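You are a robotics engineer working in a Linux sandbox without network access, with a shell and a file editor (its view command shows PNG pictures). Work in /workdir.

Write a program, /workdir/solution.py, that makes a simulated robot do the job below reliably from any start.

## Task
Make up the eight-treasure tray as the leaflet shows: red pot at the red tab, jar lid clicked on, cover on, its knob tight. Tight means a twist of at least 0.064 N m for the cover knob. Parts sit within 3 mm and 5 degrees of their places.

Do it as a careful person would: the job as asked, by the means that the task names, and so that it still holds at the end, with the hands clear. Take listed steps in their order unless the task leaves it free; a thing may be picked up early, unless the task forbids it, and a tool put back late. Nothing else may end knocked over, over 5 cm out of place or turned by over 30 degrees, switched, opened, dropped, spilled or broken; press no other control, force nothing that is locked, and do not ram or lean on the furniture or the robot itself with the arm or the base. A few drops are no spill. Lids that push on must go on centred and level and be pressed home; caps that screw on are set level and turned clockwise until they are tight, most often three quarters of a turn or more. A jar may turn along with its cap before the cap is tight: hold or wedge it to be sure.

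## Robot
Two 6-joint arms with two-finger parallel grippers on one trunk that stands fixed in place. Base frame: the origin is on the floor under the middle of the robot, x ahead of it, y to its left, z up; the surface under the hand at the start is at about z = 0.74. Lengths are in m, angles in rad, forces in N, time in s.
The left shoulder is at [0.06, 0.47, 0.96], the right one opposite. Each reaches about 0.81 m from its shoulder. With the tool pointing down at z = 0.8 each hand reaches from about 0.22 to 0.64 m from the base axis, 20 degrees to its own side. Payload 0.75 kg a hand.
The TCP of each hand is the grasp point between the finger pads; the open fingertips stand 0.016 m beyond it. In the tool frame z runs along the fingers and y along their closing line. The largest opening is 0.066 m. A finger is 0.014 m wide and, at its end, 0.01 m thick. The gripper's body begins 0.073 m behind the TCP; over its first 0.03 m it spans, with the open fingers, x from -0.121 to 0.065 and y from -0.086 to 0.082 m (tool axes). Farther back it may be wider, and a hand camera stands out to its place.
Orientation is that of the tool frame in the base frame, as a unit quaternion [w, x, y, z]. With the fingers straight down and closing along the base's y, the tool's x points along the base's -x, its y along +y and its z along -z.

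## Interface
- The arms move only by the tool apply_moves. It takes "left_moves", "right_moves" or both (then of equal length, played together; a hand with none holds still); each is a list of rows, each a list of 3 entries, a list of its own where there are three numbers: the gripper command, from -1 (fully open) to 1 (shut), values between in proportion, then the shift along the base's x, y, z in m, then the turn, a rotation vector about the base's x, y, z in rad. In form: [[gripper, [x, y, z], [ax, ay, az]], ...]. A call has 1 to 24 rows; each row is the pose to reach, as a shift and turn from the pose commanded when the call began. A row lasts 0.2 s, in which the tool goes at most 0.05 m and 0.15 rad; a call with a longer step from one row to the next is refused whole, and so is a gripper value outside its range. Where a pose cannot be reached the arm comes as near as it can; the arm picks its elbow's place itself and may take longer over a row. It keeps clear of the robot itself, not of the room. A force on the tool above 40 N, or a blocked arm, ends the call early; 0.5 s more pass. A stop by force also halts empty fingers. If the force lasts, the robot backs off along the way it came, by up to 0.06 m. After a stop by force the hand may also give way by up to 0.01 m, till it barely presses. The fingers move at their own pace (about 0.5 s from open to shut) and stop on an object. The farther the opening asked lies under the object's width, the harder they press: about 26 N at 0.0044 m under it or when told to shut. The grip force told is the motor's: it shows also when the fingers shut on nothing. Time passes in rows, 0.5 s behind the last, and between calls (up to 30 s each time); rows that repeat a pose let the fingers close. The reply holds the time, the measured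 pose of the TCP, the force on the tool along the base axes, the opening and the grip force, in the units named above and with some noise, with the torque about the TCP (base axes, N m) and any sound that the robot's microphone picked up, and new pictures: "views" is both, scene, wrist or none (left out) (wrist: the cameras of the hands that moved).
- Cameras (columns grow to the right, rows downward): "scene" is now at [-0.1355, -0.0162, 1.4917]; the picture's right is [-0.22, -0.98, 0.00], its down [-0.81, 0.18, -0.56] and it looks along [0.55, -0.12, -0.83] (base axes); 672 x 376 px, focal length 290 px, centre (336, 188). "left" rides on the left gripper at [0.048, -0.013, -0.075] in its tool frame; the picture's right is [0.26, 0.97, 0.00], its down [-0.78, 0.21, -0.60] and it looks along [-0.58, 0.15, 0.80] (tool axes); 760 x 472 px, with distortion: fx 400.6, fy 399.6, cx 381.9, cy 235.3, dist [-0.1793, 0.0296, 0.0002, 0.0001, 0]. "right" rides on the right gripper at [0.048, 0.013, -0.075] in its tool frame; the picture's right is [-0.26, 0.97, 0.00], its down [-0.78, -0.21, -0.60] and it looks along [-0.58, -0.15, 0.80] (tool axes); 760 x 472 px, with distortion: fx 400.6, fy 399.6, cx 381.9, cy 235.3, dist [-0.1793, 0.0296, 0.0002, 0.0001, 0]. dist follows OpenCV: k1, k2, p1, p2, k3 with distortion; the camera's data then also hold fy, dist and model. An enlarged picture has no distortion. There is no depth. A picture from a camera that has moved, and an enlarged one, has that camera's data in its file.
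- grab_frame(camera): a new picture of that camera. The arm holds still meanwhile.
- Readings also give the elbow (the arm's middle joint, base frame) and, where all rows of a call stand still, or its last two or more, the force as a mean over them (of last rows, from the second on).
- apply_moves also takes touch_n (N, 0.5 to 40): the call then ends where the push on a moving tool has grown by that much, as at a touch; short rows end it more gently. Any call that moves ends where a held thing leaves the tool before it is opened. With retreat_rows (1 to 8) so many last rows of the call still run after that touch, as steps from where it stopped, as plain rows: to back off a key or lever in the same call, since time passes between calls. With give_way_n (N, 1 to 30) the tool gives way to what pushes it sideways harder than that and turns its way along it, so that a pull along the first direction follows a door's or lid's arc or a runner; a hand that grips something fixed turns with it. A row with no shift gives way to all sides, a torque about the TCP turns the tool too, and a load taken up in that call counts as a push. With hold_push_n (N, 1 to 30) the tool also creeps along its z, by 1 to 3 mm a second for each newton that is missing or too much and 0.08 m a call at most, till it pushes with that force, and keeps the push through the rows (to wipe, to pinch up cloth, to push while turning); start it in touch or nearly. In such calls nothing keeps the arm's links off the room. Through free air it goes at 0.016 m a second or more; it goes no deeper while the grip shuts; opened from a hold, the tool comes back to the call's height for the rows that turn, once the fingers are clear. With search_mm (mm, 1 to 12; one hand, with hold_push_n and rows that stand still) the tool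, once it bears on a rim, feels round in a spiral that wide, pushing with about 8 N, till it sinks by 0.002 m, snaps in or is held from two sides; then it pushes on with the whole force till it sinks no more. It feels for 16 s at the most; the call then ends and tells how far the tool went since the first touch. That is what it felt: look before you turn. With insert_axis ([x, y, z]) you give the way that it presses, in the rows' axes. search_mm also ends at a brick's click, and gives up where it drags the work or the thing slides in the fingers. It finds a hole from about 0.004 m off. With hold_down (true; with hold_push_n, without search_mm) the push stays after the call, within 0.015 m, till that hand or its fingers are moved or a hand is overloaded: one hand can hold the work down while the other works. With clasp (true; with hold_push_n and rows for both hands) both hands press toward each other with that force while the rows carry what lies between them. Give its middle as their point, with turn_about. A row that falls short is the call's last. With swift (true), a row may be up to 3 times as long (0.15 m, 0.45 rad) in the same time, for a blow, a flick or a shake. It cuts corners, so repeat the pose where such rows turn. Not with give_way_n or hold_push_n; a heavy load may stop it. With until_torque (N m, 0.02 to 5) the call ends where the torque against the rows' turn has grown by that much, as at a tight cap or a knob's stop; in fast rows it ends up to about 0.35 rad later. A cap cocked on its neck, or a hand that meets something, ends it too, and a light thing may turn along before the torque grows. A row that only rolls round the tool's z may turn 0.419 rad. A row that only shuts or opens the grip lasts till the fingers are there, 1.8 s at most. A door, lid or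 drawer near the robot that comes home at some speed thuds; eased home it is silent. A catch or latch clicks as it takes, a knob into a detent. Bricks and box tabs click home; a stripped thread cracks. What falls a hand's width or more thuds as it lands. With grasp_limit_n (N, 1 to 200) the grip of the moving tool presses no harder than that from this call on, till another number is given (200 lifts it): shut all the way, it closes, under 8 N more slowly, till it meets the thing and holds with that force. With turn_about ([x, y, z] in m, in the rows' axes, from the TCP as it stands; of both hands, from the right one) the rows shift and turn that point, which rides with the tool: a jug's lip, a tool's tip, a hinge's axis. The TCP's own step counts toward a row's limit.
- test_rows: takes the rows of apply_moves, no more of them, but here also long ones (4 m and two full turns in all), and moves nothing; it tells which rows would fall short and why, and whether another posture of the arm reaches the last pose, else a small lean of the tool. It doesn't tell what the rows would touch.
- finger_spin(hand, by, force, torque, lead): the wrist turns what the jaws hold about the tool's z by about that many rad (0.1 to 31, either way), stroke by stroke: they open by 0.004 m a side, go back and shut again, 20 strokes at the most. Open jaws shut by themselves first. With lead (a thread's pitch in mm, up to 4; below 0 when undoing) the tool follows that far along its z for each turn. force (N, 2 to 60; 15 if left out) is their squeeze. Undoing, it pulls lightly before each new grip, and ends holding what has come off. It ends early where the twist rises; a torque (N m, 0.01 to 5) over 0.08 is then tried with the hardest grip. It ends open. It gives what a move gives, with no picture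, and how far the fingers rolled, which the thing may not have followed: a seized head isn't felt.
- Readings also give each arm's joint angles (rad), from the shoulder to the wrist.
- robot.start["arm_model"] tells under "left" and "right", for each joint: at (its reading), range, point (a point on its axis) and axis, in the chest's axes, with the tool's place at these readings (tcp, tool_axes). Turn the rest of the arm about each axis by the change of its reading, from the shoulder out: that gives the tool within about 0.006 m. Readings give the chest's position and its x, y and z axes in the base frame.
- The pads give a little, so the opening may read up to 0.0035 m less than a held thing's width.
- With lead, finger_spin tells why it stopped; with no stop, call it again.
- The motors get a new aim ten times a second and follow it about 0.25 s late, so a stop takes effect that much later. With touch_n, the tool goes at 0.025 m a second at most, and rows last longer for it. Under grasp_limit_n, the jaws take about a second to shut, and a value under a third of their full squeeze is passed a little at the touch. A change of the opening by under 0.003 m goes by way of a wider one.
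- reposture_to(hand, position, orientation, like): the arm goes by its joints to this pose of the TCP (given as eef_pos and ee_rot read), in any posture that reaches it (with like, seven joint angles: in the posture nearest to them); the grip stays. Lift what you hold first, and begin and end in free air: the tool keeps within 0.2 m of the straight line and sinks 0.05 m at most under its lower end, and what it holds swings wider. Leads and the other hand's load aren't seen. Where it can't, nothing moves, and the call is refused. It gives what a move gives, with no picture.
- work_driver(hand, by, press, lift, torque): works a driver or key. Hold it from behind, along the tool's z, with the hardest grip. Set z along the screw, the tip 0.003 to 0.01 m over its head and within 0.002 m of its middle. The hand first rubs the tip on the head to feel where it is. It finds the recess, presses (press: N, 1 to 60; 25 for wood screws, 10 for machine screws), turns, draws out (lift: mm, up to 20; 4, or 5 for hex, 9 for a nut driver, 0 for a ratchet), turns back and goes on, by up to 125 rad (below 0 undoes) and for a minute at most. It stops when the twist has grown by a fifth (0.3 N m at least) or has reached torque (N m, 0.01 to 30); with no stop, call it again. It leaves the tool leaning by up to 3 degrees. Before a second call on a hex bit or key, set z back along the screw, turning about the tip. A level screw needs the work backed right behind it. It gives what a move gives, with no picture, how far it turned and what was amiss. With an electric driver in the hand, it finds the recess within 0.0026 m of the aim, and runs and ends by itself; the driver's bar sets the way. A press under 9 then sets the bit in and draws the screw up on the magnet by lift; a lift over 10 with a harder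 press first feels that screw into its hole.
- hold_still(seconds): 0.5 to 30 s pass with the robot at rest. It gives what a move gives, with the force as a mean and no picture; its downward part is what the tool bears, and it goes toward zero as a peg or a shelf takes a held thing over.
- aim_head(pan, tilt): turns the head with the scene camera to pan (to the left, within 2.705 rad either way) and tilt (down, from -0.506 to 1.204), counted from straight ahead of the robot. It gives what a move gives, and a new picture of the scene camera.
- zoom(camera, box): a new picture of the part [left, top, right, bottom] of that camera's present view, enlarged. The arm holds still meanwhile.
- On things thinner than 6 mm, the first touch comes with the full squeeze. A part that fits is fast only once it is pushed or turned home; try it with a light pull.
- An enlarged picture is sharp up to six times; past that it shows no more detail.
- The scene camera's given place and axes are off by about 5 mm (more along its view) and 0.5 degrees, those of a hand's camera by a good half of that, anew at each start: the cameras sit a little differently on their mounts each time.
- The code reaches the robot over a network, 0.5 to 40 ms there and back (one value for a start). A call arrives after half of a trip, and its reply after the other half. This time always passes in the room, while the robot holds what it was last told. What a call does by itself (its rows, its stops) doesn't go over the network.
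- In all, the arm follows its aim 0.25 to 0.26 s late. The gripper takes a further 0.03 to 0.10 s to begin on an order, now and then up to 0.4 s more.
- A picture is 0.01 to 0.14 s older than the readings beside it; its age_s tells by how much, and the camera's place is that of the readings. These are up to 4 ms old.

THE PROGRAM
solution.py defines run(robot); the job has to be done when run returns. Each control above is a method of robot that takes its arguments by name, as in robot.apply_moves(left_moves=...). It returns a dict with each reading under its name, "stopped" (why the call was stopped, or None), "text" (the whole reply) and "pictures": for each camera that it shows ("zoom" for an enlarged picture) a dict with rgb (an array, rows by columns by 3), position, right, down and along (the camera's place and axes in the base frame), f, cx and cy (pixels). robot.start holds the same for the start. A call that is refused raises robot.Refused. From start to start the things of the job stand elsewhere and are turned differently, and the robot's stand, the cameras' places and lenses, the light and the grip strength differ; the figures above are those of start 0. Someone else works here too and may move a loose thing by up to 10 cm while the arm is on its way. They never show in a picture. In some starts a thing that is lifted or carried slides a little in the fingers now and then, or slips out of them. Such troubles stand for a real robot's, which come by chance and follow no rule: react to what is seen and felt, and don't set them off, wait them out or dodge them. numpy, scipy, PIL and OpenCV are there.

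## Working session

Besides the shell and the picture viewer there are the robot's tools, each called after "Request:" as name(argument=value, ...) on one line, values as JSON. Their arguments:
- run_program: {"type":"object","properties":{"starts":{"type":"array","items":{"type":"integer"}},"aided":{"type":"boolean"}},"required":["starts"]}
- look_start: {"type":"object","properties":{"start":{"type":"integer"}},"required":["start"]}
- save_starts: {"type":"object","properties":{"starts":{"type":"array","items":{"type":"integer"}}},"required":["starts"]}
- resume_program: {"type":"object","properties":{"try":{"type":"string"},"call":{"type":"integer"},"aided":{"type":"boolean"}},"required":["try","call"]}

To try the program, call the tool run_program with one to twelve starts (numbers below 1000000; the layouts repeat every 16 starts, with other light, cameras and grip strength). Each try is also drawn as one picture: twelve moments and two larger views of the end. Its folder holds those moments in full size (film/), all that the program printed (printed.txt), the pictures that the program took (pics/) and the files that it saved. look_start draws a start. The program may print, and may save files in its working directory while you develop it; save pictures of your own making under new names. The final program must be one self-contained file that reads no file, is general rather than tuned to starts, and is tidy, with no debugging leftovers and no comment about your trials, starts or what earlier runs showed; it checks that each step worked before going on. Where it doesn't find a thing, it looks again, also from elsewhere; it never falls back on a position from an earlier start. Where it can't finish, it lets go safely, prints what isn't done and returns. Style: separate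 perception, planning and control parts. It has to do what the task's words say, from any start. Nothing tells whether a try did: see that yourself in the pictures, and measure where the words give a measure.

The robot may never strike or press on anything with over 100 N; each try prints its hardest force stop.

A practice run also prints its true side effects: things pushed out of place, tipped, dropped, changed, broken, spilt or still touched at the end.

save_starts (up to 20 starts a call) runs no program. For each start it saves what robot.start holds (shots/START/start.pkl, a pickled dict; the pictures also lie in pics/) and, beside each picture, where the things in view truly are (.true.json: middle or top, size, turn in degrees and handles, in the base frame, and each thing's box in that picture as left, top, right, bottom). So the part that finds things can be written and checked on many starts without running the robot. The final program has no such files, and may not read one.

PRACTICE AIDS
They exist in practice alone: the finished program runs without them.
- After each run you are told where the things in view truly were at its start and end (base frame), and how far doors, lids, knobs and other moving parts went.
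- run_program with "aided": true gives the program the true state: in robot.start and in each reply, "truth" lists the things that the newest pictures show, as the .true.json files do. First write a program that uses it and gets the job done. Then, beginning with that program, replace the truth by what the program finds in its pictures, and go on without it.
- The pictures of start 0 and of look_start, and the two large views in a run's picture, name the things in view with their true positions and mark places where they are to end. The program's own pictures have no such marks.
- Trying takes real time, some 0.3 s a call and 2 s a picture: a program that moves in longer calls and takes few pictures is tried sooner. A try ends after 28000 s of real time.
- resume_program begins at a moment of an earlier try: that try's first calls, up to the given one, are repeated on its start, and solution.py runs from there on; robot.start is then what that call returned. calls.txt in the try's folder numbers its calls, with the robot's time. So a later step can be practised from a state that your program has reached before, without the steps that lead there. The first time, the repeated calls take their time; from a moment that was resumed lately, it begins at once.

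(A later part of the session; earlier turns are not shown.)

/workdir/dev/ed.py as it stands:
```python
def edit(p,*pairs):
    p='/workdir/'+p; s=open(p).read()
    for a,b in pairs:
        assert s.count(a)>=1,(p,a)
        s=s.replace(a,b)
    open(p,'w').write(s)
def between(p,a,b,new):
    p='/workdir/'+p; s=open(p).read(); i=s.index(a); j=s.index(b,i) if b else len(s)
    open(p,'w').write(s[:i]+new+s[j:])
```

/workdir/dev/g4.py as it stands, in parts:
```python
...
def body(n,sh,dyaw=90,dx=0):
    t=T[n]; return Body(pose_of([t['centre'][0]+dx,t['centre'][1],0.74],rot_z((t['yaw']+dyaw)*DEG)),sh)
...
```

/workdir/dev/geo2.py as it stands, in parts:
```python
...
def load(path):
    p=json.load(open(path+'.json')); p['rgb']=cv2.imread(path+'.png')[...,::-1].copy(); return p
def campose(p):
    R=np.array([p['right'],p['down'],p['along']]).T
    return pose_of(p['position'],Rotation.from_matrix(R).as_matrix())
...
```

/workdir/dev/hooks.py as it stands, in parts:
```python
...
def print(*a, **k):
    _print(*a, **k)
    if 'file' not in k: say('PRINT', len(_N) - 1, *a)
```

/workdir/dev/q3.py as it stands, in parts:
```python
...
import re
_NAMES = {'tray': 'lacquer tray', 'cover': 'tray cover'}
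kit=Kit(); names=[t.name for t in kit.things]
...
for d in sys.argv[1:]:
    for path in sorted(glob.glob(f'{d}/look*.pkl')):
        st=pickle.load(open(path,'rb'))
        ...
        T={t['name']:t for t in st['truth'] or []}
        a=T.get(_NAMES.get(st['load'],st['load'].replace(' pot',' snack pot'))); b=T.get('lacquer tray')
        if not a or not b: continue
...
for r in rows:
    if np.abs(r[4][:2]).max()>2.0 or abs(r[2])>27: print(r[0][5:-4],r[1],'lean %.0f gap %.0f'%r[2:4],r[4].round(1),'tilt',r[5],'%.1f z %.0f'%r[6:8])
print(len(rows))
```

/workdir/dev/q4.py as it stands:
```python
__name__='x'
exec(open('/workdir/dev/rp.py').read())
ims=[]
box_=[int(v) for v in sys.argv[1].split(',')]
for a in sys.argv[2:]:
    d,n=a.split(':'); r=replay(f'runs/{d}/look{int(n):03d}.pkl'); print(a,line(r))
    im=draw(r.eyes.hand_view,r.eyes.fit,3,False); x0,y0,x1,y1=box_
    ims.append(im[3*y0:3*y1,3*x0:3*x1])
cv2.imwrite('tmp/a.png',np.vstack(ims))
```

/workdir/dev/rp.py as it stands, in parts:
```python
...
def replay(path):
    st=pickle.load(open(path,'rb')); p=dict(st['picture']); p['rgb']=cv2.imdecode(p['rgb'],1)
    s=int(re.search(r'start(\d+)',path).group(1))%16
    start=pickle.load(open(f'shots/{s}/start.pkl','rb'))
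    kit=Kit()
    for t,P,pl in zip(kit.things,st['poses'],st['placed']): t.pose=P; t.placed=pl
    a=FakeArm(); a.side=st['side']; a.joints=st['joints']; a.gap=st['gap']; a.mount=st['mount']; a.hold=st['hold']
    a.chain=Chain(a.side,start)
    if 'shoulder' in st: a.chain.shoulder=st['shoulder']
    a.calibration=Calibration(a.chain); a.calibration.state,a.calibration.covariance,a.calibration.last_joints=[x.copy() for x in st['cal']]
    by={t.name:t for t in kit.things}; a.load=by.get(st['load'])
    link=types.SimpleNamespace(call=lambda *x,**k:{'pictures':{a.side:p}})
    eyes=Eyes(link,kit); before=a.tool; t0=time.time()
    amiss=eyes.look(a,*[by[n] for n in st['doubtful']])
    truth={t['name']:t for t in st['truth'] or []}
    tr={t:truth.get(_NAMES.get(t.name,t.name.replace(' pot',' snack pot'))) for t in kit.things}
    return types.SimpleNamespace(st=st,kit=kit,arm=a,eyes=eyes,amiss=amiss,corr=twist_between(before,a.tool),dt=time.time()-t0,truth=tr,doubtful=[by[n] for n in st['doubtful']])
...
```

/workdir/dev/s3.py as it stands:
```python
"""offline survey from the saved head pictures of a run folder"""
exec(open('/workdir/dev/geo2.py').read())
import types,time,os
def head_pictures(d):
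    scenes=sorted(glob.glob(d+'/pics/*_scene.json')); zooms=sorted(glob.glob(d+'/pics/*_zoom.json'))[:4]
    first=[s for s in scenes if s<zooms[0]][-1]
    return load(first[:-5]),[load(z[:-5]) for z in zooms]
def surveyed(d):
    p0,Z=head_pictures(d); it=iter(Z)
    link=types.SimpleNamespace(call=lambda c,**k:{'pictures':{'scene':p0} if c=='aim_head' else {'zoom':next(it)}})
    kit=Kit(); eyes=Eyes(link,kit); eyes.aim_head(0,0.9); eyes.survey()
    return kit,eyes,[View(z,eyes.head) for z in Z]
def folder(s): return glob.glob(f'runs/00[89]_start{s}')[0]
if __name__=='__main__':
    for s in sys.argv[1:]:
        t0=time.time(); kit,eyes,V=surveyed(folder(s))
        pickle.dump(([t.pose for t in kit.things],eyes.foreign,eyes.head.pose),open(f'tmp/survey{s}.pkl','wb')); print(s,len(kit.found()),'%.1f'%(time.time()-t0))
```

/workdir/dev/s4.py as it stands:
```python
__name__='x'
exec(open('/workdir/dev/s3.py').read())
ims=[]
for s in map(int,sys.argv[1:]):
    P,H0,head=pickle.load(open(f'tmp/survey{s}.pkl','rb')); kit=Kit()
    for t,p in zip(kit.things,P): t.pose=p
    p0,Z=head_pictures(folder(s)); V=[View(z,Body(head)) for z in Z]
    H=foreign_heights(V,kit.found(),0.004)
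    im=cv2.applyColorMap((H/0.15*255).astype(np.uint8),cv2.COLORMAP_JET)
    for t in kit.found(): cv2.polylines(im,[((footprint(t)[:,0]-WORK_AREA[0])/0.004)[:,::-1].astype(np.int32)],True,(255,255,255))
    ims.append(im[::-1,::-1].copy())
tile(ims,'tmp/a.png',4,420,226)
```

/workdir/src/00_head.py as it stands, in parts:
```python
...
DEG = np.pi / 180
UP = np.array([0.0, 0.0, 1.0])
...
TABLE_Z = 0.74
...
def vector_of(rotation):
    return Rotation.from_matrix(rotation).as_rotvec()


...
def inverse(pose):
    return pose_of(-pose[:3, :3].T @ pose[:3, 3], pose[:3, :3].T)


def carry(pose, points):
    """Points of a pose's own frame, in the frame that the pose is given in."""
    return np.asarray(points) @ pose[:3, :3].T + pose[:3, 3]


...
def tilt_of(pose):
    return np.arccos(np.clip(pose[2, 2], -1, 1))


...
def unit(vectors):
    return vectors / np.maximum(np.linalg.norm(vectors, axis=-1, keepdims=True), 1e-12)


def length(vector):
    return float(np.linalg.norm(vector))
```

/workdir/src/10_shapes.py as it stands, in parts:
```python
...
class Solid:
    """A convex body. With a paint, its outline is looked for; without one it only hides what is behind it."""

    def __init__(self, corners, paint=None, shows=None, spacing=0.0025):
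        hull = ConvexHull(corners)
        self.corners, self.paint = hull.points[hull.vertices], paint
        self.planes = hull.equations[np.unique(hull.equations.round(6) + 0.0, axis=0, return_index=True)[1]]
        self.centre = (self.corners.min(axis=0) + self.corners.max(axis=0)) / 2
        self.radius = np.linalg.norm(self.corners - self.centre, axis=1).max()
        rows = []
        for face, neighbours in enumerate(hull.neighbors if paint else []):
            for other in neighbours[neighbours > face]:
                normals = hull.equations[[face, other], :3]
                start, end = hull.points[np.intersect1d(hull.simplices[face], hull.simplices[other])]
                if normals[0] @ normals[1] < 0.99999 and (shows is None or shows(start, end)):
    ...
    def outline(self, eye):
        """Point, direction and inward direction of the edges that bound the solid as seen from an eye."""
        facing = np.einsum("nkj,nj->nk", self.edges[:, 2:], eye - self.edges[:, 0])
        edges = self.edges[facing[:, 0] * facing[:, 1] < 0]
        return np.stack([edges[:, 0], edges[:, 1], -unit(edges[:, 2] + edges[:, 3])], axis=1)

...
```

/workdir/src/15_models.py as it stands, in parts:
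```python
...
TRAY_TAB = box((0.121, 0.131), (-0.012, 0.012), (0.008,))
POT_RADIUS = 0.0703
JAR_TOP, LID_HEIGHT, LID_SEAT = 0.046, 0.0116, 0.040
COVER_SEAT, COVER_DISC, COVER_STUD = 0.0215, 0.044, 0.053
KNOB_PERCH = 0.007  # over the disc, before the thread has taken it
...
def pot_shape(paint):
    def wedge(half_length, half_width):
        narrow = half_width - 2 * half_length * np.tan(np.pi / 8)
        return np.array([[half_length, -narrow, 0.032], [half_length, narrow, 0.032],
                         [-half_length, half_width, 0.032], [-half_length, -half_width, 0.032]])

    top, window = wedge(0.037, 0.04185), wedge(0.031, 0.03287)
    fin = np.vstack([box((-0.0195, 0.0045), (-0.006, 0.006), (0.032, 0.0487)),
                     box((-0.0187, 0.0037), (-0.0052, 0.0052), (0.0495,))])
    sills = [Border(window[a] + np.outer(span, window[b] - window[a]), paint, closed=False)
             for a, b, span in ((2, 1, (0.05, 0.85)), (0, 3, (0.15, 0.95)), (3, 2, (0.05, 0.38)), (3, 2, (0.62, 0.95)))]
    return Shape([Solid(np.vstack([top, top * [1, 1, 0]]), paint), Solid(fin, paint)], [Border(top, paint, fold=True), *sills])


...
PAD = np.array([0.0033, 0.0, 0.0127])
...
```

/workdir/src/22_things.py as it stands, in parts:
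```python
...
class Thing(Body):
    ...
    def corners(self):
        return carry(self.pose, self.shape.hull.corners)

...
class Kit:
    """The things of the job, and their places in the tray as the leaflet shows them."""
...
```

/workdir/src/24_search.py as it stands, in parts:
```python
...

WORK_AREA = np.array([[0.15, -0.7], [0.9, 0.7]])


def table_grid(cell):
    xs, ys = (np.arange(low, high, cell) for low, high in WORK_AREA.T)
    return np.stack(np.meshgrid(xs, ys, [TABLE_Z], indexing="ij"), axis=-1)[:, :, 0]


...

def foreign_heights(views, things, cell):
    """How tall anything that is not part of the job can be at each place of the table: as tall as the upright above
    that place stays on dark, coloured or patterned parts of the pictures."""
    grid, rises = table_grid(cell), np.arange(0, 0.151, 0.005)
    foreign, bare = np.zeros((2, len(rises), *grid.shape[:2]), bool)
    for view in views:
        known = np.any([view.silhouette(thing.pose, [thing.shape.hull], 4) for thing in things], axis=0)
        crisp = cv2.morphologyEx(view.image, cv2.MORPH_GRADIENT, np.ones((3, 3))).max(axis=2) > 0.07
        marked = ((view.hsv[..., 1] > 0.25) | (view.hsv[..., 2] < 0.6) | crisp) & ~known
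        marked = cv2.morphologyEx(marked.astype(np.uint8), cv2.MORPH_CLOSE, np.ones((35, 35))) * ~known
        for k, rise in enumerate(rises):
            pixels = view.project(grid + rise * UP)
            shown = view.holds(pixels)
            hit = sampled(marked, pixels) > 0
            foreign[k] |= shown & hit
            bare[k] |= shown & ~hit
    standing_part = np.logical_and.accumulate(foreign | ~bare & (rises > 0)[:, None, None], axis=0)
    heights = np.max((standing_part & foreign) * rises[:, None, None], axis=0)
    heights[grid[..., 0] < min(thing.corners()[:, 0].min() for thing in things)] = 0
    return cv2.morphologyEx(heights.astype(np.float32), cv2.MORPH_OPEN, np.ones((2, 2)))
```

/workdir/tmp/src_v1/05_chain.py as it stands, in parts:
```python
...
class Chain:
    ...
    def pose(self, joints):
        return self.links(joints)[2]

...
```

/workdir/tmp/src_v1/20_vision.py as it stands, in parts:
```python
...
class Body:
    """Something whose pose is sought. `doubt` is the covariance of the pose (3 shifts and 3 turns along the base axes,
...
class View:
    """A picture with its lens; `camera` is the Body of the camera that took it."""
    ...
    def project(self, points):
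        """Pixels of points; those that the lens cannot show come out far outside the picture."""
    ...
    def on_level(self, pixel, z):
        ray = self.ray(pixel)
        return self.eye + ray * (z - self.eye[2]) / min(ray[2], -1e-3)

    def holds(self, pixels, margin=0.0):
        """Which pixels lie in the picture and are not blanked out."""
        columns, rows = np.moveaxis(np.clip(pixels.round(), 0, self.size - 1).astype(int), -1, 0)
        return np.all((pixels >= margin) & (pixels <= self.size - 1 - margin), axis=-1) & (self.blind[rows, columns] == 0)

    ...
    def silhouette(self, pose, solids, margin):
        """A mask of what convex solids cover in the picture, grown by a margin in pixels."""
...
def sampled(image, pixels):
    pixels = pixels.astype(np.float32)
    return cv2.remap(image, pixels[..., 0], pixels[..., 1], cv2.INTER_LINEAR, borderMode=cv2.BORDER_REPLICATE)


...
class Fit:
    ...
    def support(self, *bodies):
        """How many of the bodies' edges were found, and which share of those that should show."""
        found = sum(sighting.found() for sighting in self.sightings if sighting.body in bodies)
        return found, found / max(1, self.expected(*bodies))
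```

View /workdir/tmp/a.png

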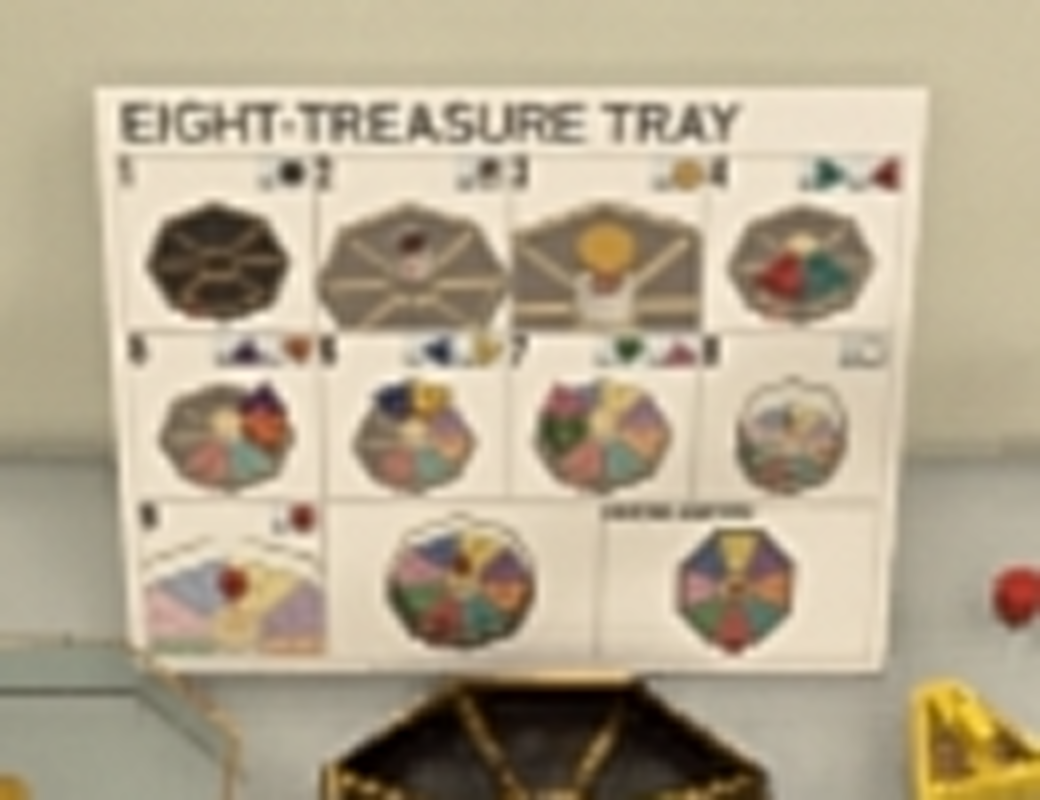

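```bash
cd /workdir && export OMP_NUM_THREADS=1 OPENBLAS_NUM_THREADS=1; python3 - <<'E'
exec(open('/workdir/dev/geo2.py').read())
p=load('runs/008_start1/pics/003_scene'); v=View(p,Body(campose(p)))
px=lambda x,y:np.array([275+x/8-0.5,75+y/8-0.5])
bl,br=v.on_level(px(137,674),TABLE_Z),v.on_level(px(884,675),TABLE_Z); print(bl,br,length(bl-br))
for z in np.arange(0.9,1.06,0.02):
    a,b=v.on_level(px(96,87),z),v.on_level(px(929,88),z); print(round(z,2),a,b,'%.3f'%length(a-b))
E
```

```text
[0.64 0.2  0.74] [ 0.64 -0.22  0.74] 0.4186364297979316
0.9 [0.98 0.24 0.9 ] [ 0.98 -0.27  0.9 ] 0.505
0.92 [0.94 0.23 0.92] [ 0.94 -0.26  0.92] 0.488
0.94 [0.9  0.22 0.94] [ 0.9  -0.25  0.94] 0.471
0.96 [0.87 0.21 0.96] [ 0.87 -0.24  0.96] 0.454
0.98 [0.83 0.21 0.98] [ 0.83 -0.23  0.98] 0.437
1.0 [0.79 0.2  1.  ] [ 0.79 -0.22  1.  ] 0.420
1.02 [0.76 0.19 1.02] [ 0.75 -0.21  1.02] 0.403
1.04 [0.72 0.18 1.04] [ 0.72 -0.2   1.04] 0.386
1.06 [0.68 0.17 1.06] [ 0.68 -0.2   1.06] 0.369
```

```bash
cd /workdir && export OMP_NUM_THREADS=1 OPENBLAS_NUM_THREADS=1; python3 - <<'E'
exec(open('dev/ed.py').read())
between('src/24_search.py','def foreign_heights',None,'''def covered(view, things):
    return np.any([view.silhouette(thing.pose, [thing.shape.hull], 4) for thing in things], axis=0)


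def closed(mask, size):
    return cv2.morphologyEx(mask.astype(np.uint8), cv2.MORPH_CLOSE, np.ones((size, size)))


def foreign_heights(views, things, cell):
    """How tall anything that is not part of the job can be at each place of the table: as tall as the upright above
    that place stays on dark or coloured parts of the pictures."""
    grid, rises = table_grid(cell), np.arange(0, 0.151, 0.005)
    foreign, bare = np.zeros((2, len(rises), *grid.shape[:2]), bool)
    for view in views:
        marked = closed(((view.hsv[..., 1] > 0.25) | (view.hsv[..., 2] < 0.6)) & ~covered(view, things), 13)
        for k, rise in enumerate(rises):
            pixels = view.project(grid + rise * UP)
            shown = view.holds(pixels)
            hit = sampled(marked, pixels) > 0
            foreign[k] |= shown & hit
            bare[k] |= shown & ~hit
    standing_part = np.logical_and.accumulate(foreign | ~bare & (rises > 0)[:, None, None], axis=0)
    heights = np.max((standing_part & foreign) * rises[:, None, None], axis=0)
    heights[grid[..., 0] < min(thing.corners()[:, 0].min() for thing in things)] = 0
    heights = cv2.morphologyEx(heights.astype(np.float32), cv2.MORPH_OPEN, np.ones((2, 2)))
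    board = leaflet_heights(views, things, grid)
    return np.where(board > 0, board, heights).astype(np.float32)


def leaflet_heights(views, things, grid):
    """The heights of the leaflet: a wide, printed board that leans back behind the things."""
    printed = np.zeros(grid.shape[:2], np.uint8)
    for view in views:
        known, pixels = covered(view, things), view.project(grid)
        crisp = cv2.morphologyEx(view.image, cv2.MORPH_GRADIENT, np.ones((3, 3))).max(axis=2) > 0.07
        printed |= view.holds(pixels) & (sampled(closed(crisp & ~known, 55) * ~known, pixels) > 0)
    labels = cv2.connectedComponents(cv2.morphologyEx(printed, cv2.MORPH_OPEN, np.ones((21, 21))))[1]
    middle = np.mean([thing.pose[:3, 3] for thing in things], axis=0)
    behind = labels[(grid[..., 0] > middle[0]) & (np.abs(grid[..., 1] - middle[1]) < 0.15) & (labels > 0)]
    if not len(behind):
        return np.zeros(grid.shape[:2])
    board = labels == np.bincount(behind).argmax()
    foot = np.percentile(grid[board.argmax(axis=0), 0, 0][board.any(axis=0)], 20)
    across = (board & (grid[..., 0] < foot + 0.04)).any(axis=0)
    return across * (grid[..., 0] >= foot) * np.clip((grid[..., 0] - foot) * LEAFLET_SLOPE, 0.013, 0.26)
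''')
edit('src/24_search.py',("[0.9, 0.7]])\n","[0.9, 0.7]])\nLEAFLET_SLOPE = np.tan(60 * DEG)\n"))
E
python3 dev/s4.py $(seq 0 15)
```

```text
(no output)
```

View /workdir/tmp/a.png

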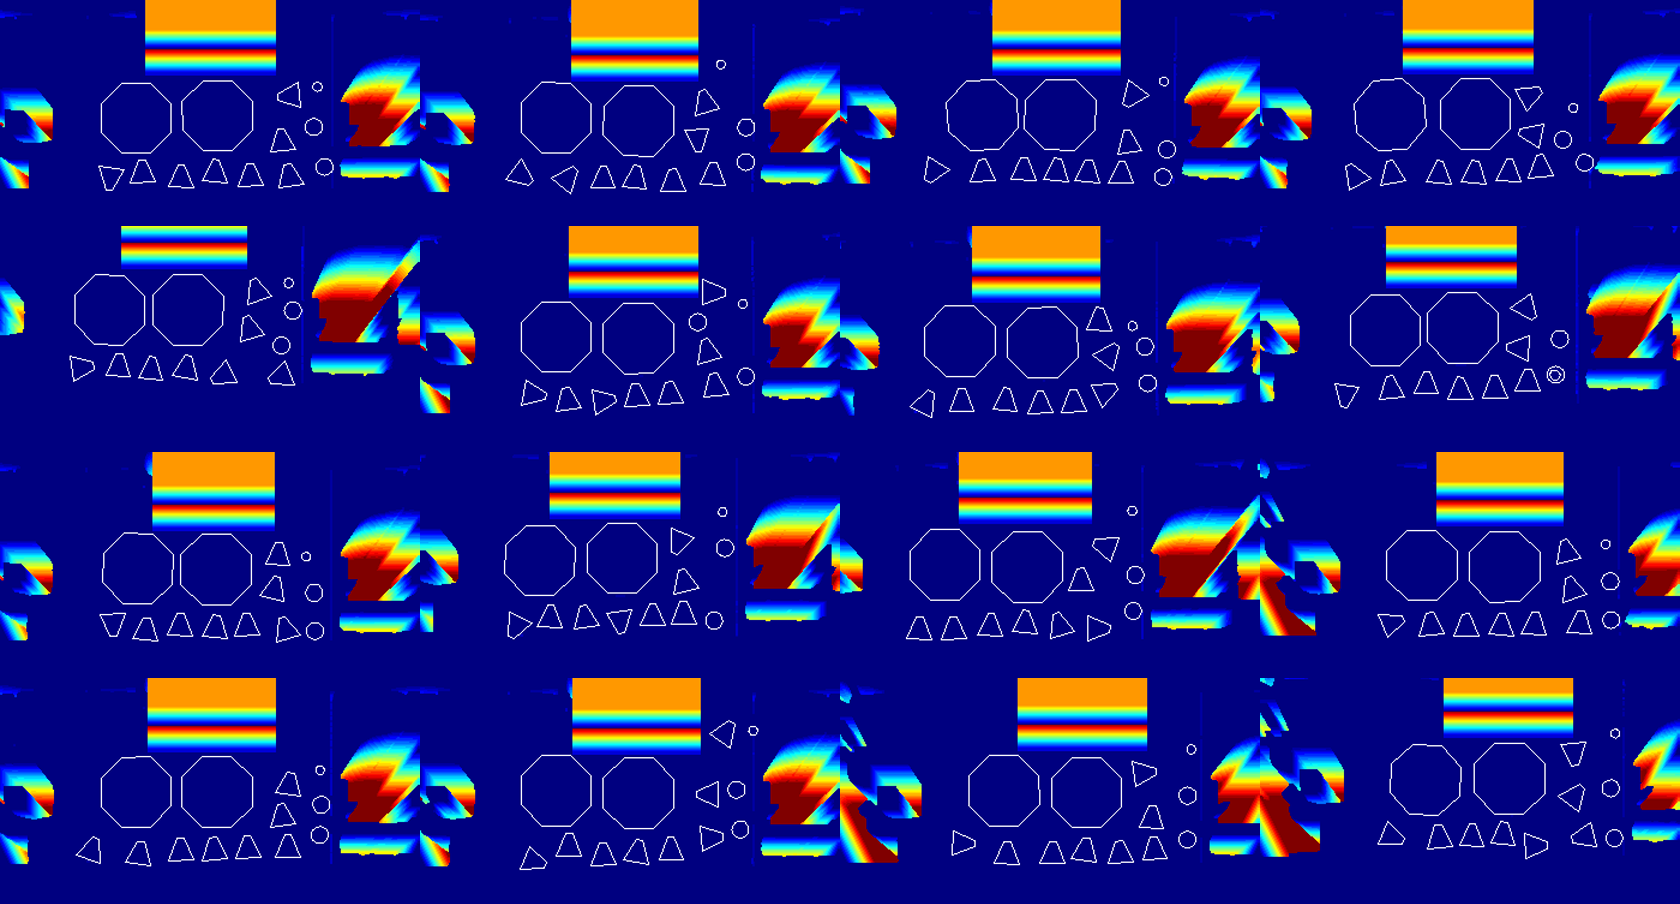

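```bash
cd /workdir && export OMP_NUM_THREADS=1 OPENBLAS_NUM_THREADS=1; cat > dev/q5.py <<'E'
"""changes of the hold between looks"""
exec(open('/workdir/dev/geo2.py').read())
_NAMES = {'tray': 'lacquer tray', 'cover': 'tray cover'}
kit=Kit(); names=[t.name for t in kit.things]
for d in sys.argv[1:]:
    for path in sorted(glob.glob(f'{d}/look*.pkl')):
        st=pickle.load(open(path,'rb'))
        if not st['load'] or st['load']=='tray': continue
        T={t['name']:t for t in st['truth'] or []}
        a=T.get(_NAMES.get(st['load'],st['load'].replace(' pot',' snack pot')))
        L=st['after'][names.index(st['load'])]
        tool=st['camera']@inverse(st['mount']); h=inverse(tool)@L
        ch=h@inverse(st['hold']); s=(carry(ch,PAD)-PAD)*1e3; r=vector_of(ch[:3,:3])/DEG
        if length(s)>1.5 or length(r)>2.2 or (a and abs(a['tilt']-tilt_of(L)/DEG)>2): print(path[5:-4],st['load'],'gap %.0f'%(st['gap']*1e3),s.round(1),r.round(1),'tilt',a and a['tilt'],'%.1f z %.0f'%(tilt_of(L)/DEG,(L[2,3]-TABLE_Z)*1e3))
E
python3 dev/q5.py runs/020_* runs/014_*; grep -h PRINT runs/020_start{98,99,101,102,103,104,106,108,109,110,111}/dev.txt | cut -c1-150
```

```text
020_start101/look063 blue pot gap 25 [0.2 0.3 1.7] [-0.3 -3.5  0.4] tilt 0 3.5 z -2
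020_start101/look064 blue pot gap 25 [ 0.1 -0.1 -0. ] [-0.1 -0.  -0.1] tilt 4 0.4 z 61
020_start103/look019 jar lid gap 55 [ 0.4  0.1 -0.2] [ 0.1 -2.6 -0.1] tilt 3 2.9 z 72
020_start103/look026 red pot gap 25 [ 1.3 -0.2  3.2] [-0.3 -0.3 -0.2] tilt 1 0.3 z 47
020_start103/look046 purple pot gap 11 [ 4.  -0.2  4. ] [ 0.   1.3 -0.2] tilt 1 1.7 z 27
020_start104/look030 teal pot gap 25 [0.3 1.  0.5] [-0.2 -1.   0.6] tilt 0 6.2 z 4
020_start104/look031 teal pot gap 25 [-0.1 -0.5 -2.7] [ 0.   5.1 -0.2] tilt 6 5.2 z 55
020_start104/look049 purple pot gap 25 [ 0.6 -0.4  1.7] [ 0.2 -4.3 -0.1] tilt 0 4.3 z -1
020_start104/look050 purple pot gap 25 [0.1 0.  0.2] [-0.  -0.2 -0. ] tilt 4 0.3 z 59
020_start104/look088 green pot gap 25 [0.5 1.  1.7] [-0.4 -4.4  0.1] tilt 0 4.4 z -1
020_start104/look089 green pot gap 25 [ 0.4 -0.  -0.2] [-0.1 -0.4 -0. ] tilt 4 0.6 z 50
020_start104/look090 green pot gap 25 [0. 0. 0.] [-0.  -0.1  0. ] tilt 5 0.1 z 37
020_start106/look049 yellow pot gap 11 [ 2.8 -0.1  4.1] [-0.1 -1.2  0. ] tilt 1 1.3 z 47
020_start108/look028 teal pot gap 25 [0.5 0.2 1.8] [-0.2 -3.5  0. ] tilt 0 3.5 z -1
020_start108/look029 teal pot gap 25 [-0.2 -0.2 -1.7] [ 0.1  3.4 -0.1] tilt 3 3.3 z 52
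020_start108/look046 purple pot gap 25 [ 0.5 -0.2  1.8] [ 0.3 -5.  -0.3] tilt 0 4.9 z -2
020_start108/look047 purple pot gap 25 [ 0.2 -0.   0.2] [ 0.  -0.2 -0.1] tilt 5 0.5 z 61
020_start108/look064 blue pot gap 11 [2.5 0.3 5.3] [-0.1  1.3 -0.4] tilt 0 1.1 z 44
020_start109/look045 purple pot gap 25 [ 0.3 -0.4  1.8] [ 0.2 -3.4 -0.3] tilt 0 3.4 z -1
020_start109/look046 purple pot gap 25 [-0.2  0.5 -1.4] [-0.   3.3  0.2] tilt 3 3.1 z 63
020_start110/look025 teal pot gap 25 [0.1 0.1 3.3] [-0.2  0.3  0.1] tilt 0 0.1 z 48
020_start110/look031 orange pot gap 25 [-0.1 -0.1  3.3] [-0.1 -0.5  0.1] tilt 1 0.6 z 56
020_start110/look048 yellow pot gap 11 [ 1.4 -0.1  3. ] [-0.3 -0.4 -0.1] tilt 1 0.7 z 46
020_start111/look020 red pot gap 25 [0.  0.  3.1] [-0.2  0.3  0. ] tilt 0 0.3 z 46
020_start111/look025 teal pot gap 25 [0.8 0.3 1.9] [-0.3 -3.7  0.4] tilt 0 3.7 z -2
020_start111/look026 teal pot gap 25 [-0.3 -0.3 -2. ] [ 0.2  3.8 -0.1] tilt 4 3.7 z 51
020_start111/look032 orange pot gap 11 [1.7 0.2 6.2] [-1.5 -4.9  0.2] tilt 1 4.9 z 53
020_start111/look083 cover gap 5 [-1.7  0.   0.2] [0.1 0.1 0.3] tilt 0 0.1 z 0
020_start97/look009 seed jar gap 55 [-0.5 -0.1  1.5] [-0.1  0.   0. ] tilt 0 0.0 z -1
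020_start97/look045 purple pot gap 25 [ 0.5 -0.6  2.1] [ 0.3 -5.4 -0.3] tilt 0 5.3 z -2
020_start97/look046 purple pot gap 25 [0.2 0.1 0.2] [ 0.  -0.3 -0. ] tilt 5 0.4 z 60
020_start97/look057 yellow pot gap 26 [ 0.3 -0.7  0.3] [ 0.3  2.3 -1. ] tilt 3 1.9 z 52
020_start97/look059 yellow pot gap 25 [-0.3  0.5 -0.8] [-0.4 -4.4  1.5] tilt 5 4.4 z 36
020_start97/look062 yellow pot gap 26 [-0. -0. -0.] [-0.  0. -0.] tilt 31 0.2 z 59
020_start97/look063 yellow pot gap 25 [-0. -0. -0.] [ 0. -0.  0.] tilt 33 0.1 z 62
020_start97/look064 yellow pot gap 28 [-0. -0. -0.] [-0.  0. -0.] tilt 0 2.3 z 126
020_start97/look065 yellow pot gap 28 [-0. -0. -0.] [-0. -0. -0.] tilt 0 3.5 z 68
020_start97/look067 yellow pot gap 28 [-0. -0.  0.] [0. 0. 0.] tilt 0 3.5 z 68
020_start97/look069 yellow pot gap 28 [-0. -0.  0.] [-0.  0. -0.] tilt 0 2.0 z 68
020_start98/look042 purple pot gap 25 [ 0.5 -0.4  2.6] [ 0.3 -5.1 -0. ] tilt 0 5.2 z -2
020_start98/look043 purple pot gap 25 [ 0.2  0.  -0. ] [ 0.  -0.2 -0. ] tilt 5 0.6 z 60
020_start98/look048 purple pot gap 25 [3.4 0.2 9.1] [-0.3  1.7  0.3] tilt 1 1.4 z 42
020_start99/look009 seed jar gap 54 [-0.7 -0.   1.6] [-0.1 -0.1  0. ] tilt 0 0.1 z -2
020_start99/look015 jar lid gap 56 [-0.4  0.   1.8] [ 0.  -0.4 -0. ] tilt 0 0.4 z -2
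014_start0/look028 teal pot gap 25 [0.2 0.3 1.7] [-0.2 -3.9  0.3] tilt 0 4.0 z -2
014_start0/look029 teal pot gap 25 [-0.2 -0.3 -2.1] [ 0.2  3.9 -0. ] tilt 4 3.8 z 53
014_start11/look006 seed jar gap 55 [-1.6 -0.   2.4] [ 0.  -0.2  0. ] tilt 1 0.4 z 39
014_start11/look025 teal pot gap 25 [-0.3  0.   4.8] [-0.1  0.2 -0.2] tilt 1 0.6 z 46
014_start11/look048 yellow pot gap 25 [1.5 0.3 2.3] [-0.1  0.6 -0.5] tilt 0 0.4 z 44
014_start11/look060 pink pot gap 25 [-1.2 -0.   5. ] [-0.1 -0.9 -0.1] tilt 0 0.8 z 47
014_start4/look067 purple pot gap 11 [ 1.7 -0.1 -1.5] [-0.  -1.6 -0.1] tilt 0 1.4 z 3
014_start4/look106 green pot gap 25 [ 0.1 -0.3  1.9] [ 0.2 -3.5 -0.3] tilt 0 3.5 z -1
014_start4/look107 green pot gap 25 [ 0.1 -0.  -0.1] [-0.  -0.2  0. ] tilt 3 0.7 z 49
014_start4/look108 green pot gap 25 [ 0.1 -0.1 -0.1] [ 0. -0. -0.] tilt 4 0.1 z 37
PRINT 17 Planning anew: the seed jar has been moved.
PRINT 86 Could not click the jar lid on: the jar lid does not sit in its place.
PRINT 331 Planning anew: the pink pot has been moved.
PRINT 43 Planning anew: the tray has been moved.
PRINT 123 Could not put the teal pot in its place: the teal pot does not sit in its place.
PRINT 161 Planning anew: the orange pot has been moved.
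PRINT 185 Could not put the purple pot in its place: the purple pot does not sit in its place.
PRINT 196 Planning anew: the purple pot has settled into its place.
PRINT 196 Planning anew: the purple pot has been moved.
PRINT 45 Planning anew: the teal pot has been moved.
PRINT 168 Could not put the orange pot in its place: the right arm was stopped: stopped in row 2 (right hand): the held thing left the tool; the comma
PRINT 357 Could not put the green pot in its place: the right arm was stopped: stopped in row 3 (right hand): the held thing left the tool; the comman
```

```bash
cd /workdir && for a in "104 123" "106 185" "99 86"; do set -- $a; echo == $1; grep -B12 -A8 "PRINT $2" runs/020_start$1/dev.txt | cut -c1-200 | head -24; done
```

```text
== 104
    settle 0.4 -> [ 0.3  0.1  0.   1.1 -1.3 -1. ] in 0
  look024 t=169 right corr [-0.1  0.   0.7] [ 0.   0.1 -0.1] sd [0.6 0.6 0.5] tra:55/81 tea:109/112 yel:119/119  1.1s
    take done gap 24.8 F [0.8, 0.2, 4.1] 
      teal pot est [ 453.8 -221.8    0.8] [  1.3  -0.1 -14.5] true ([0.453, -0.219, 0.765], -104.0, 0, [0.74, 0.791])
  look025 t=177 right corr [-0.2  0.2 -0.1] [ 0.1  0.1 -0.2] sd [1.  0.7 0.3] tra:107/156 red:55/55 tea:105/111 pur:163/168 gre:28/28 cov:49/54  0.8s
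[113] lower_in 
  look026 t=179 right corr [ 0.   0.3 -0.2] [ 0.  -0.1 -0. ] sd [0.9 0.7 0.2] tra:102/132 red:53/59 tea:113/113 pur:141/142 gre:12/12 cov:26/35  0.8s
    settle 1.5 -> [ 0.3 -0.4 -1.2  1.3 -1.3  1.9] in 2
    lower_in done gap 24.8 F [1.8, 1.2, 7.6] h 0.6
      teal pot est [465.9 -76.6  36.7] [-0.3 -0.2 44.7] true ([0.463, -0.075, 0.771], -45.0, 0, [0.746, 0.797])
[119] let_go 
  look027 t=189 right corr [-0.  0.  0.] [-0.1 -0.1  0.1] sd [0.6 0.5 0.2] tra:141/191 red:136/136 tea:129/136 pur:207/214 blu:41/45 gre:44/44 cov:27/31  1.1s
PRINT 123 Could not put the teal pot in its place: the teal pot does not sit in its place.
[123] get_clear 
[131] survey 5.6s
[131] take 
[131] reach teal pot right lean -5 
  look028 t=210 right corr [ 0.1  0.2 -0. ] [ 0.1 -0.   0. ] sd [0.6 0.5 0.2] tra:141/192 red:120/136 tea:145/148 pur:205/214 blu:37/47 pin:11/11 gre:72/77 cov:38/44  0.8s
  glance [] 0.8s
  look029 t=213 right corr [-0.3  0.2 -0.3] [-0.   0.   0.1] sd [0.6 0.5 0.3] tra:100/115 red:103/117 tea:108/120 pur:194/198 blu:42/43 gre:32/32 cov:46/49  0.9s
    settle 0.6 -> [-0.1  0.2 -1.4  2.3  2.7 -4.5] in 0
== 106
    settle 0.7 -> [ 0.5 -0.4  0.6  0.7 -3.3 -5. ] in 0
  look036 t=285 left corr [ 0.1 -0.1  0.1] [-0. -0.  0.] sd [0.7 0.6 0.2] pur:77/132 blu:114/120 gre:103/111  0.8s
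    take done gap 11.1 F [0.7, 0.4, 3.6] 
      purple pot est [318.7 210.9  -0.3] [-0.1  0.3 -4. ] true ([0.322, 0.199, 0.765], -93.0, 0, [0.74, 0.791])
  look037 t=297 left corr [-0.7  0.4 -1.2] [0.  0.4 0.1] sd [1.  0.9 0.3] tra:34/40 ora:41/50 pur:88/130 yel:143/154  1.2s
[173] lower_in 
  look038 t=299 left corr [-0.1  0.  -0.4] [ 0.  0. -0.] sd [0.9 0.8 0.2] tra:33/33 ora:43/56 pur:87/130 yel:131/143  1.1s
    settle 1.0 -> [-0.3 -0.1 -0.7  0.4  0.6 -2.2] in 4
    lower_in done gap 11.1 F [-0.4, 0.3, 1.3] h 0.5
      purple pot est [557.2  39.8  36.3] [  0.1   0.  135.1] true ([0.563, 0.026, 0.773], 45.0, 0, [0.747, 0.799])
[181] let_go 
  look039 t=312 left corr [-0.3 -0.2  0.3] [-0.1  0.   0.1] sd [0.7 0.8 0.2] tra:61/69 ora:99/101 pur:111/132 yel:71/73  0.7s
PRINT 185 Could not put the purple pot in its place: the purple pot does not sit in its place.
[185] get_clear 
[193] survey 6.3s
[193] take 
[193] reach purple pot right lean 40 
  look040 t=332 right corr [-0.4 -0.4 -1.1] [ 0.  -0.1  0.1] sd [0.8 0.7 0.2] tra:82/83 red:30/36 tea:13/13 ora:78/84 pur:148/156 cov:83/84  1.0s
  glance [] 0.9s
PRINT 196 Planning anew: the purple pot has settled into its place.
[196] take 
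== 99
  look016 t=138 right corr [-0.8 -0.8 -1.6] [-0.   0.2 -0.1] sd [0.8 0.7 0.1] tra:124/137 cov:292/296 lid:36/36  0.7s
[73] lower_in 
  look017 t=140 right corr [ 0.2 -0.2 -0. ] [ 0.  -0.1  0. ] sd [0.9 0.7 0.1] tra:128/139 cov:283/289 lid:35/35  0.6s
    settle 1.2 -> [-0.5  0.2 -0.1 -2.4  2.1  0.2] in 3
    lower_in done gap 55.4 F [1.9, 1.6, 9.2] h 2.4
      jar lid est [498.7 -49.9  59.5] [ -0.2  -0.2 -30.4] true ([0.496, -0.041, 0.796], -23.0, 8, [0.785, 0.806])
[80] let_go 
  look018 t=150 right corr [-0.3  0.1  0.7] [-0.1 -0.1  0.1] sd [0.6 0.5 0.2] tra:186/229 pur:48/55 yel:70/70 cov:360/366 lid:47/48  0.7s
    let_go done gap 66.0 F [4.7, 4.5, -0.8] rel [0.1 2.2 0. ] [ 0.  -0.  -0.2]
      jar lid est [499.7 -47.9  46. ] [  0.    0.  -30.4] true ([0.496, -0.041, 0.796], -23.0, 7, [0.787, 0.805])
[84] press_lid 
  look019 t=152 right corr [-0.  -0.  -0.7] [-0.   0.2 -0.1] sd [0.6 0.6 0.1] tra:127/138 yel:32/34 cov:40/40 lid:30/36  0.6s
PRINT 86 Could not click the jar lid on: the jar lid does not sit in its place.
[86] get_clear 
[94] survey 5.6s
[94] take 
[94] reach jar lid right lean 20 
  look020 t=173 right corr [0.4 0.4 0.4] [ 0.2 -0.   0.1] sd [0.6 0.6 0.2] tra:198/227 yel:148/148 cov:180/181 lid:46/48  0.8s
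  glance [] 0.8s
  look021 t=176 right corr [ 0.3 -0.2 -0.3] [-0.  -0.1 -0. ] sd [0.6 0.6 0.1] tra:154/175 yel:60/61 cov:147/149 lid:47/48  0.7s
    settle 2.2 -> [ 0.5 -0.2 -1.1  0.2 -4.2  1. ] in 3
```

```bash
cd /workdir && export OMP_NUM_THREADS=1 OPENBLAS_NUM_THREADS=1; python3 dev/q4.py 60,0,640,260 020_start104:88 020_start97:45
```

```text
020_start104:88 corr [ 0.  -0.2  0.7] [-0.1 -0.   0. ] gre:108/137 cov:41/42 0.4s
020_start97:45 corr [-0.1  0.2  0. ] [ 0.  0. -0.] tra:38/41 pur:92/111 blu:108/129 0.8s
```

View /workdir/tmp/a.png

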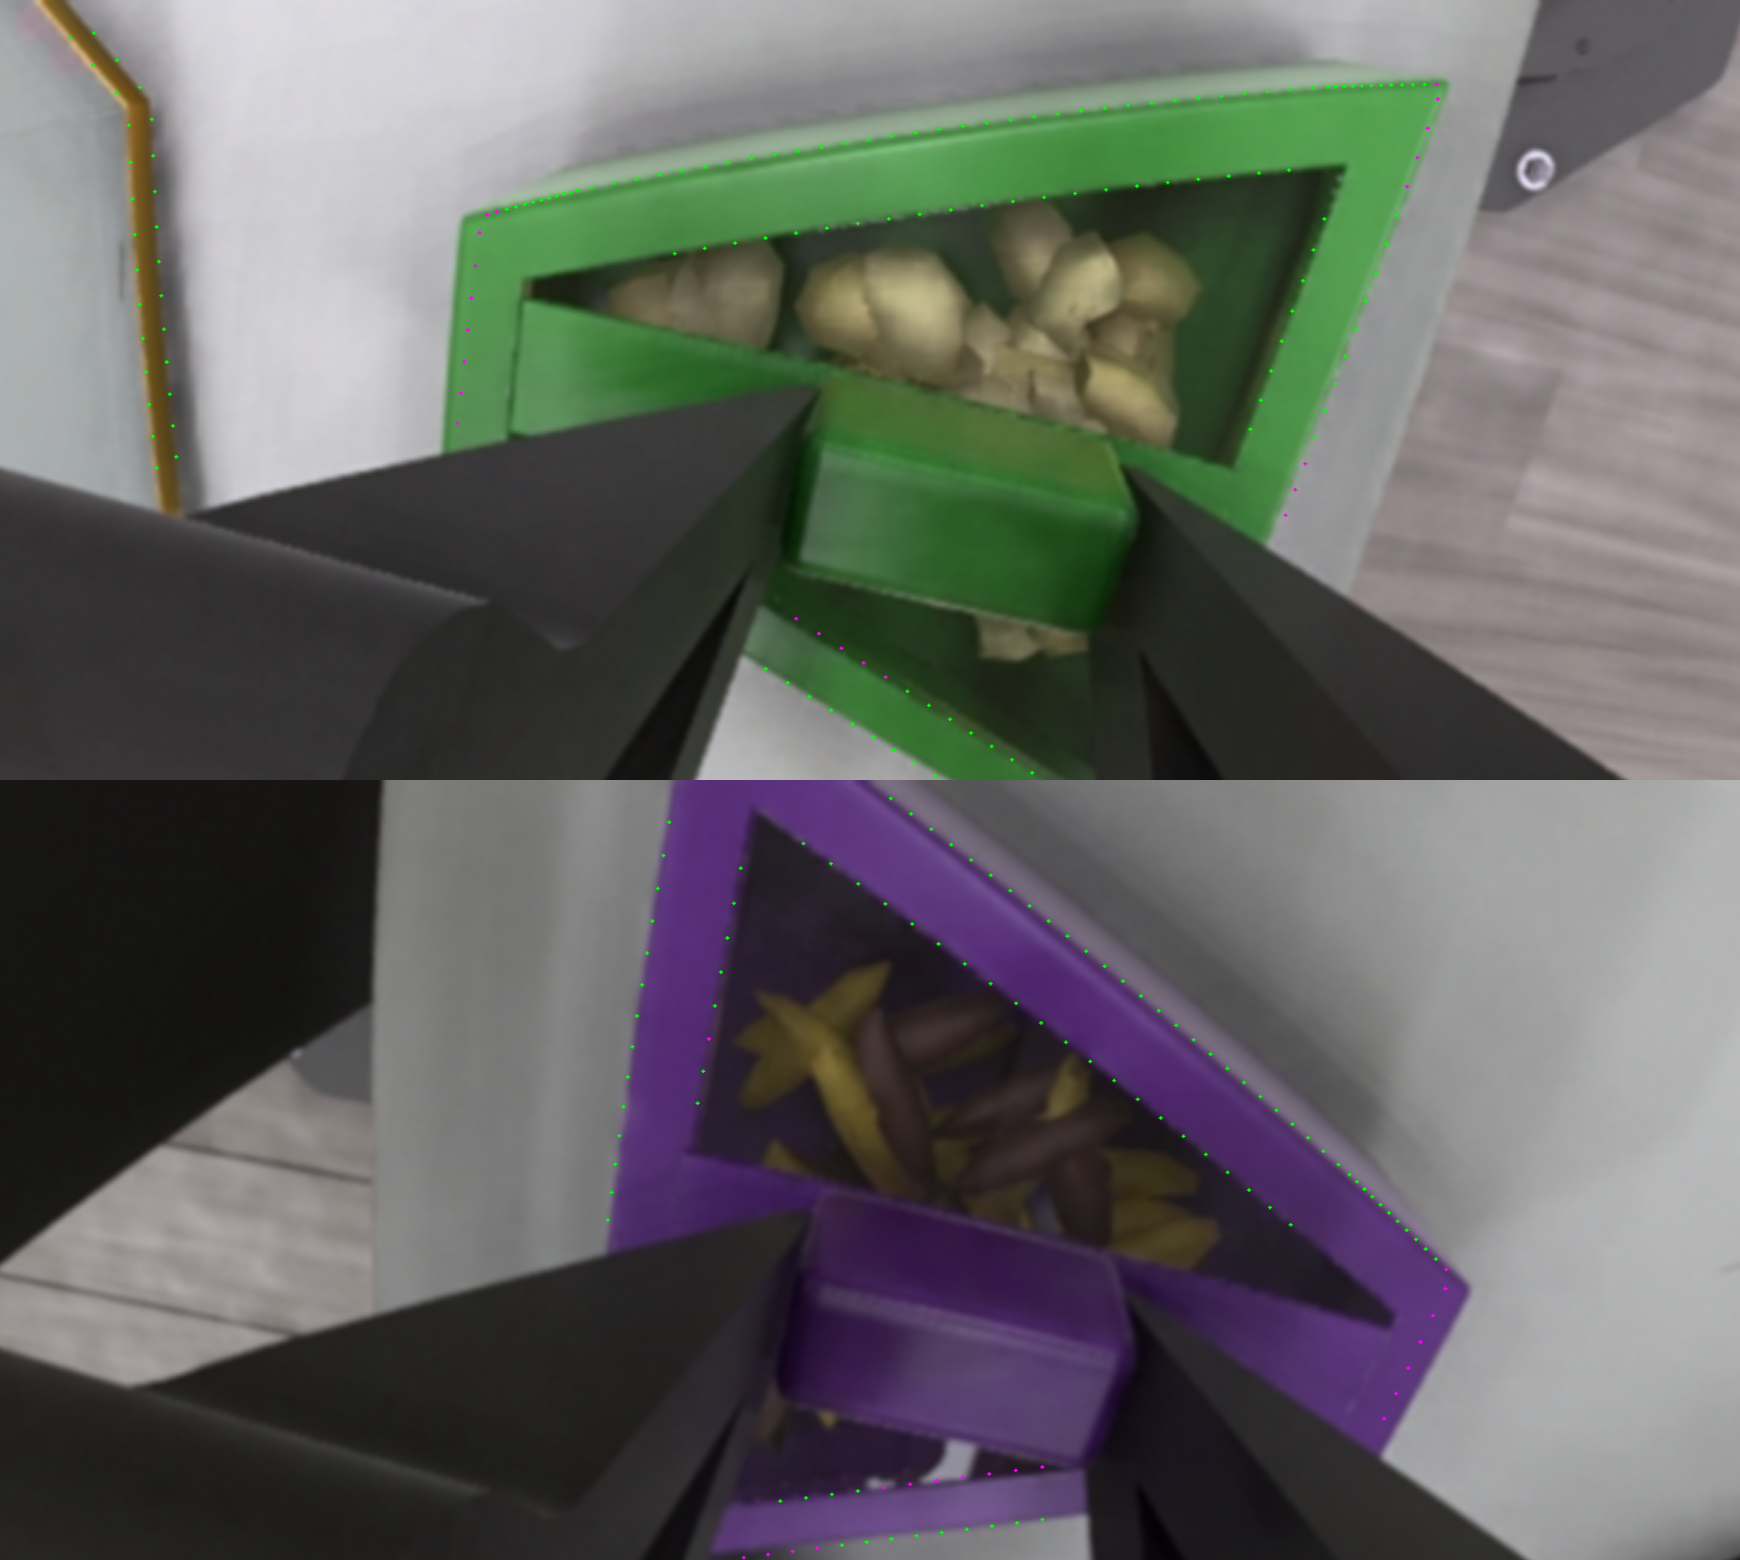

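```bash
cd /workdir && export OMP_NUM_THREADS=1 OPENBLAS_NUM_THREADS=1; python3 - <<'E'
exec(open('dev/ed.py').read())
edit('src/10_shapes.py',('''    """A convex body. With a paint, its outline is looked for; without one it only hides what is behind it."""

    def __init__(self, corners, paint=None, shows=None, spacing=0.0025):
        hull = ConvexHull(corners)
        self.corners, self.paint = hull.points[hull.vertices], paint
''','''    """A convex body. With a paint, its outline is looked for; without one it only hides what is behind it. A glossy
    face loses its colour when it is seen at a slant of less than `gloss`."""

    def __init__(self, corners, paint=None, shows=None, spacing=0.0025, gloss=0.0):
        hull = ConvexHull(corners)
        self.corners, self.paint, self.gloss = hull.points[hull.vertices], paint, gloss
'''),('''self.edges[:, 2:], eye - self.edges[:, 0])
        edges = self.edges[facing[:, 0] * facing[:, 1] < 0]''','''self.edges[:, 2:], unit(eye - self.edges[:, 0]))
        edges = self.edges[(facing.min(axis=1) < 0) & (facing.max(axis=1) > self.gloss)]'''))
edit('src/15_models.py',("top * [1, 1, 0]]), paint), Solid(fin, paint)]","top * [1, 1, 0]]), paint, gloss=GLOSS), Solid(fin, paint)]"),("POT_RADIUS = 0.0703\n","POT_RADIUS = 0.0703\nGLOSS = 0.2\n"))
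E
cat > dev/q6.py <<'E'
"""first look after the grip: tilt error by gloss threshold"""
__name__='x'
exec(open('/workdir/dev/rp.py').read())
paths=[]
for path in sorted(glob.glob('runs/020_*/look*.pkl')+glob.glob('runs/014_*/look*.pkl')):
    st=pickle.load(open(path,'rb'))
    if st['load'] and 'pot' in st['load'] and not st['doubtful'] and (st['camera']@inverse(st['mount'])@st['hold'])[2,3]<TABLE_Z+0.004: paths.append(path)
for GLOSS in map(float,sys.argv[1:]):
    E=[]
    for p in paths:
        r=replay(p); L=r.arm.load; E.append((tilt_of(L.pose)/DEG,r.eyes.fit.support(L)[1],(L.pose[2,3]-TABLE_Z)*1e3,r.arm.gap))
    E=np.array(E)
    for m in (E[:,3]<0.018,E[:,3]>0.018):
        print(GLOSS,m.sum(),'tilt pct',np.percentile(E[m,0],[50,75,90,97,100]),'share',np.percentile(E[m,1],[0,10,50]),'z',np.percentile(E[m,2],[0,10,50,90,100]))
    print([(paths[k][5:-4],round(E[k,0],1)) for k in np.argsort(-E[:,0])[:5]],flush=True)
E
(python3 dev/q6.py 0 0.12 > tmp/o1 2>&1 & python3 dev/q6.py 0.2 0.3 > tmp/o2 2>&1; wait); cat tmp/o1 tmp/o2
```

```text
0.0 54 tilt pct [0.39 0.6  0.83 1.46 1.61] share [0.55 0.66 0.82] z [-1.13 -0.41  0.06  0.69  3.04]
0.0 109 tilt pct [0.34 0.55 2.04 4.35 5.34] share [0.58 0.66 0.82] z [-1.94 -0.61  0.28  0.92  1.28]
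[('020_start97/look045', np.float64(5.3)), ('020_start98/look042', np.float64(5.2)), ('020_start108/look046', np.float64(4.9)), ('020_start104/look088', np.float64(4.4)), ('020_start104/look049', np.float64(4.3))]
0.12 54 tilt pct [0.34 0.51 0.67 0.79 0.99] share [0.57 0.7  0.83] z [-1.13 -0.4   0.06  0.75  1.92]
0.12 109 tilt pct [0.22 0.34 0.47 0.78 1.53] share [0.58 0.68 0.87] z [-0.55 -0.08  0.38  0.97  1.28]
[('020_start111/look074', np.float64(1.5)), ('020_start111/look077', np.float64(1.5)), ('020_start102/look034', np.float64(1.2)), ('020_start99/look041', np.float64(1.0)), ('020_start102/look046', np.float64(0.8))]
0.2 54 tilt pct [0.3  0.49 0.59 0.79 1.02] share [0.57 0.74 0.83] z [-1.14 -0.44  0.06  0.72  1.92]
0.2 109 tilt pct [0.22 0.34 0.46 0.8  1.53] share [0.58 0.7  0.87] z [-0.6  -0.08  0.38  0.98  1.28]
[('020_start111/look074', np.float64(1.5)), ('020_start111/look077', np.float64(1.5)), ('020_start102/look034', np.float64(1.2)), ('020_start99/look041', np.float64(1.0)), ('020_start102/look046', np.float64(0.8))]
0.3 54 tilt pct [0.29 0.48 0.58 0.79 1.04] share [0.72 0.76 0.85] z [-1.14 -0.44  0.03  0.73  1.92]
0.3 109 tilt pct [0.21 0.31 0.44 1.1  1.53] share [0.58 0.71 0.89] z [-0.72 -0.08  0.38  0.97  1.28]
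[('020_start111/look074', np.float64(1.5)), ('020_start111/look077', np.float64(1.5)), ('014_start4/look061', np.float64(1.2)), ('020_start102/look034', np.float64(1.2)), ('020_start99/look041', np.float64(1.0))]
```

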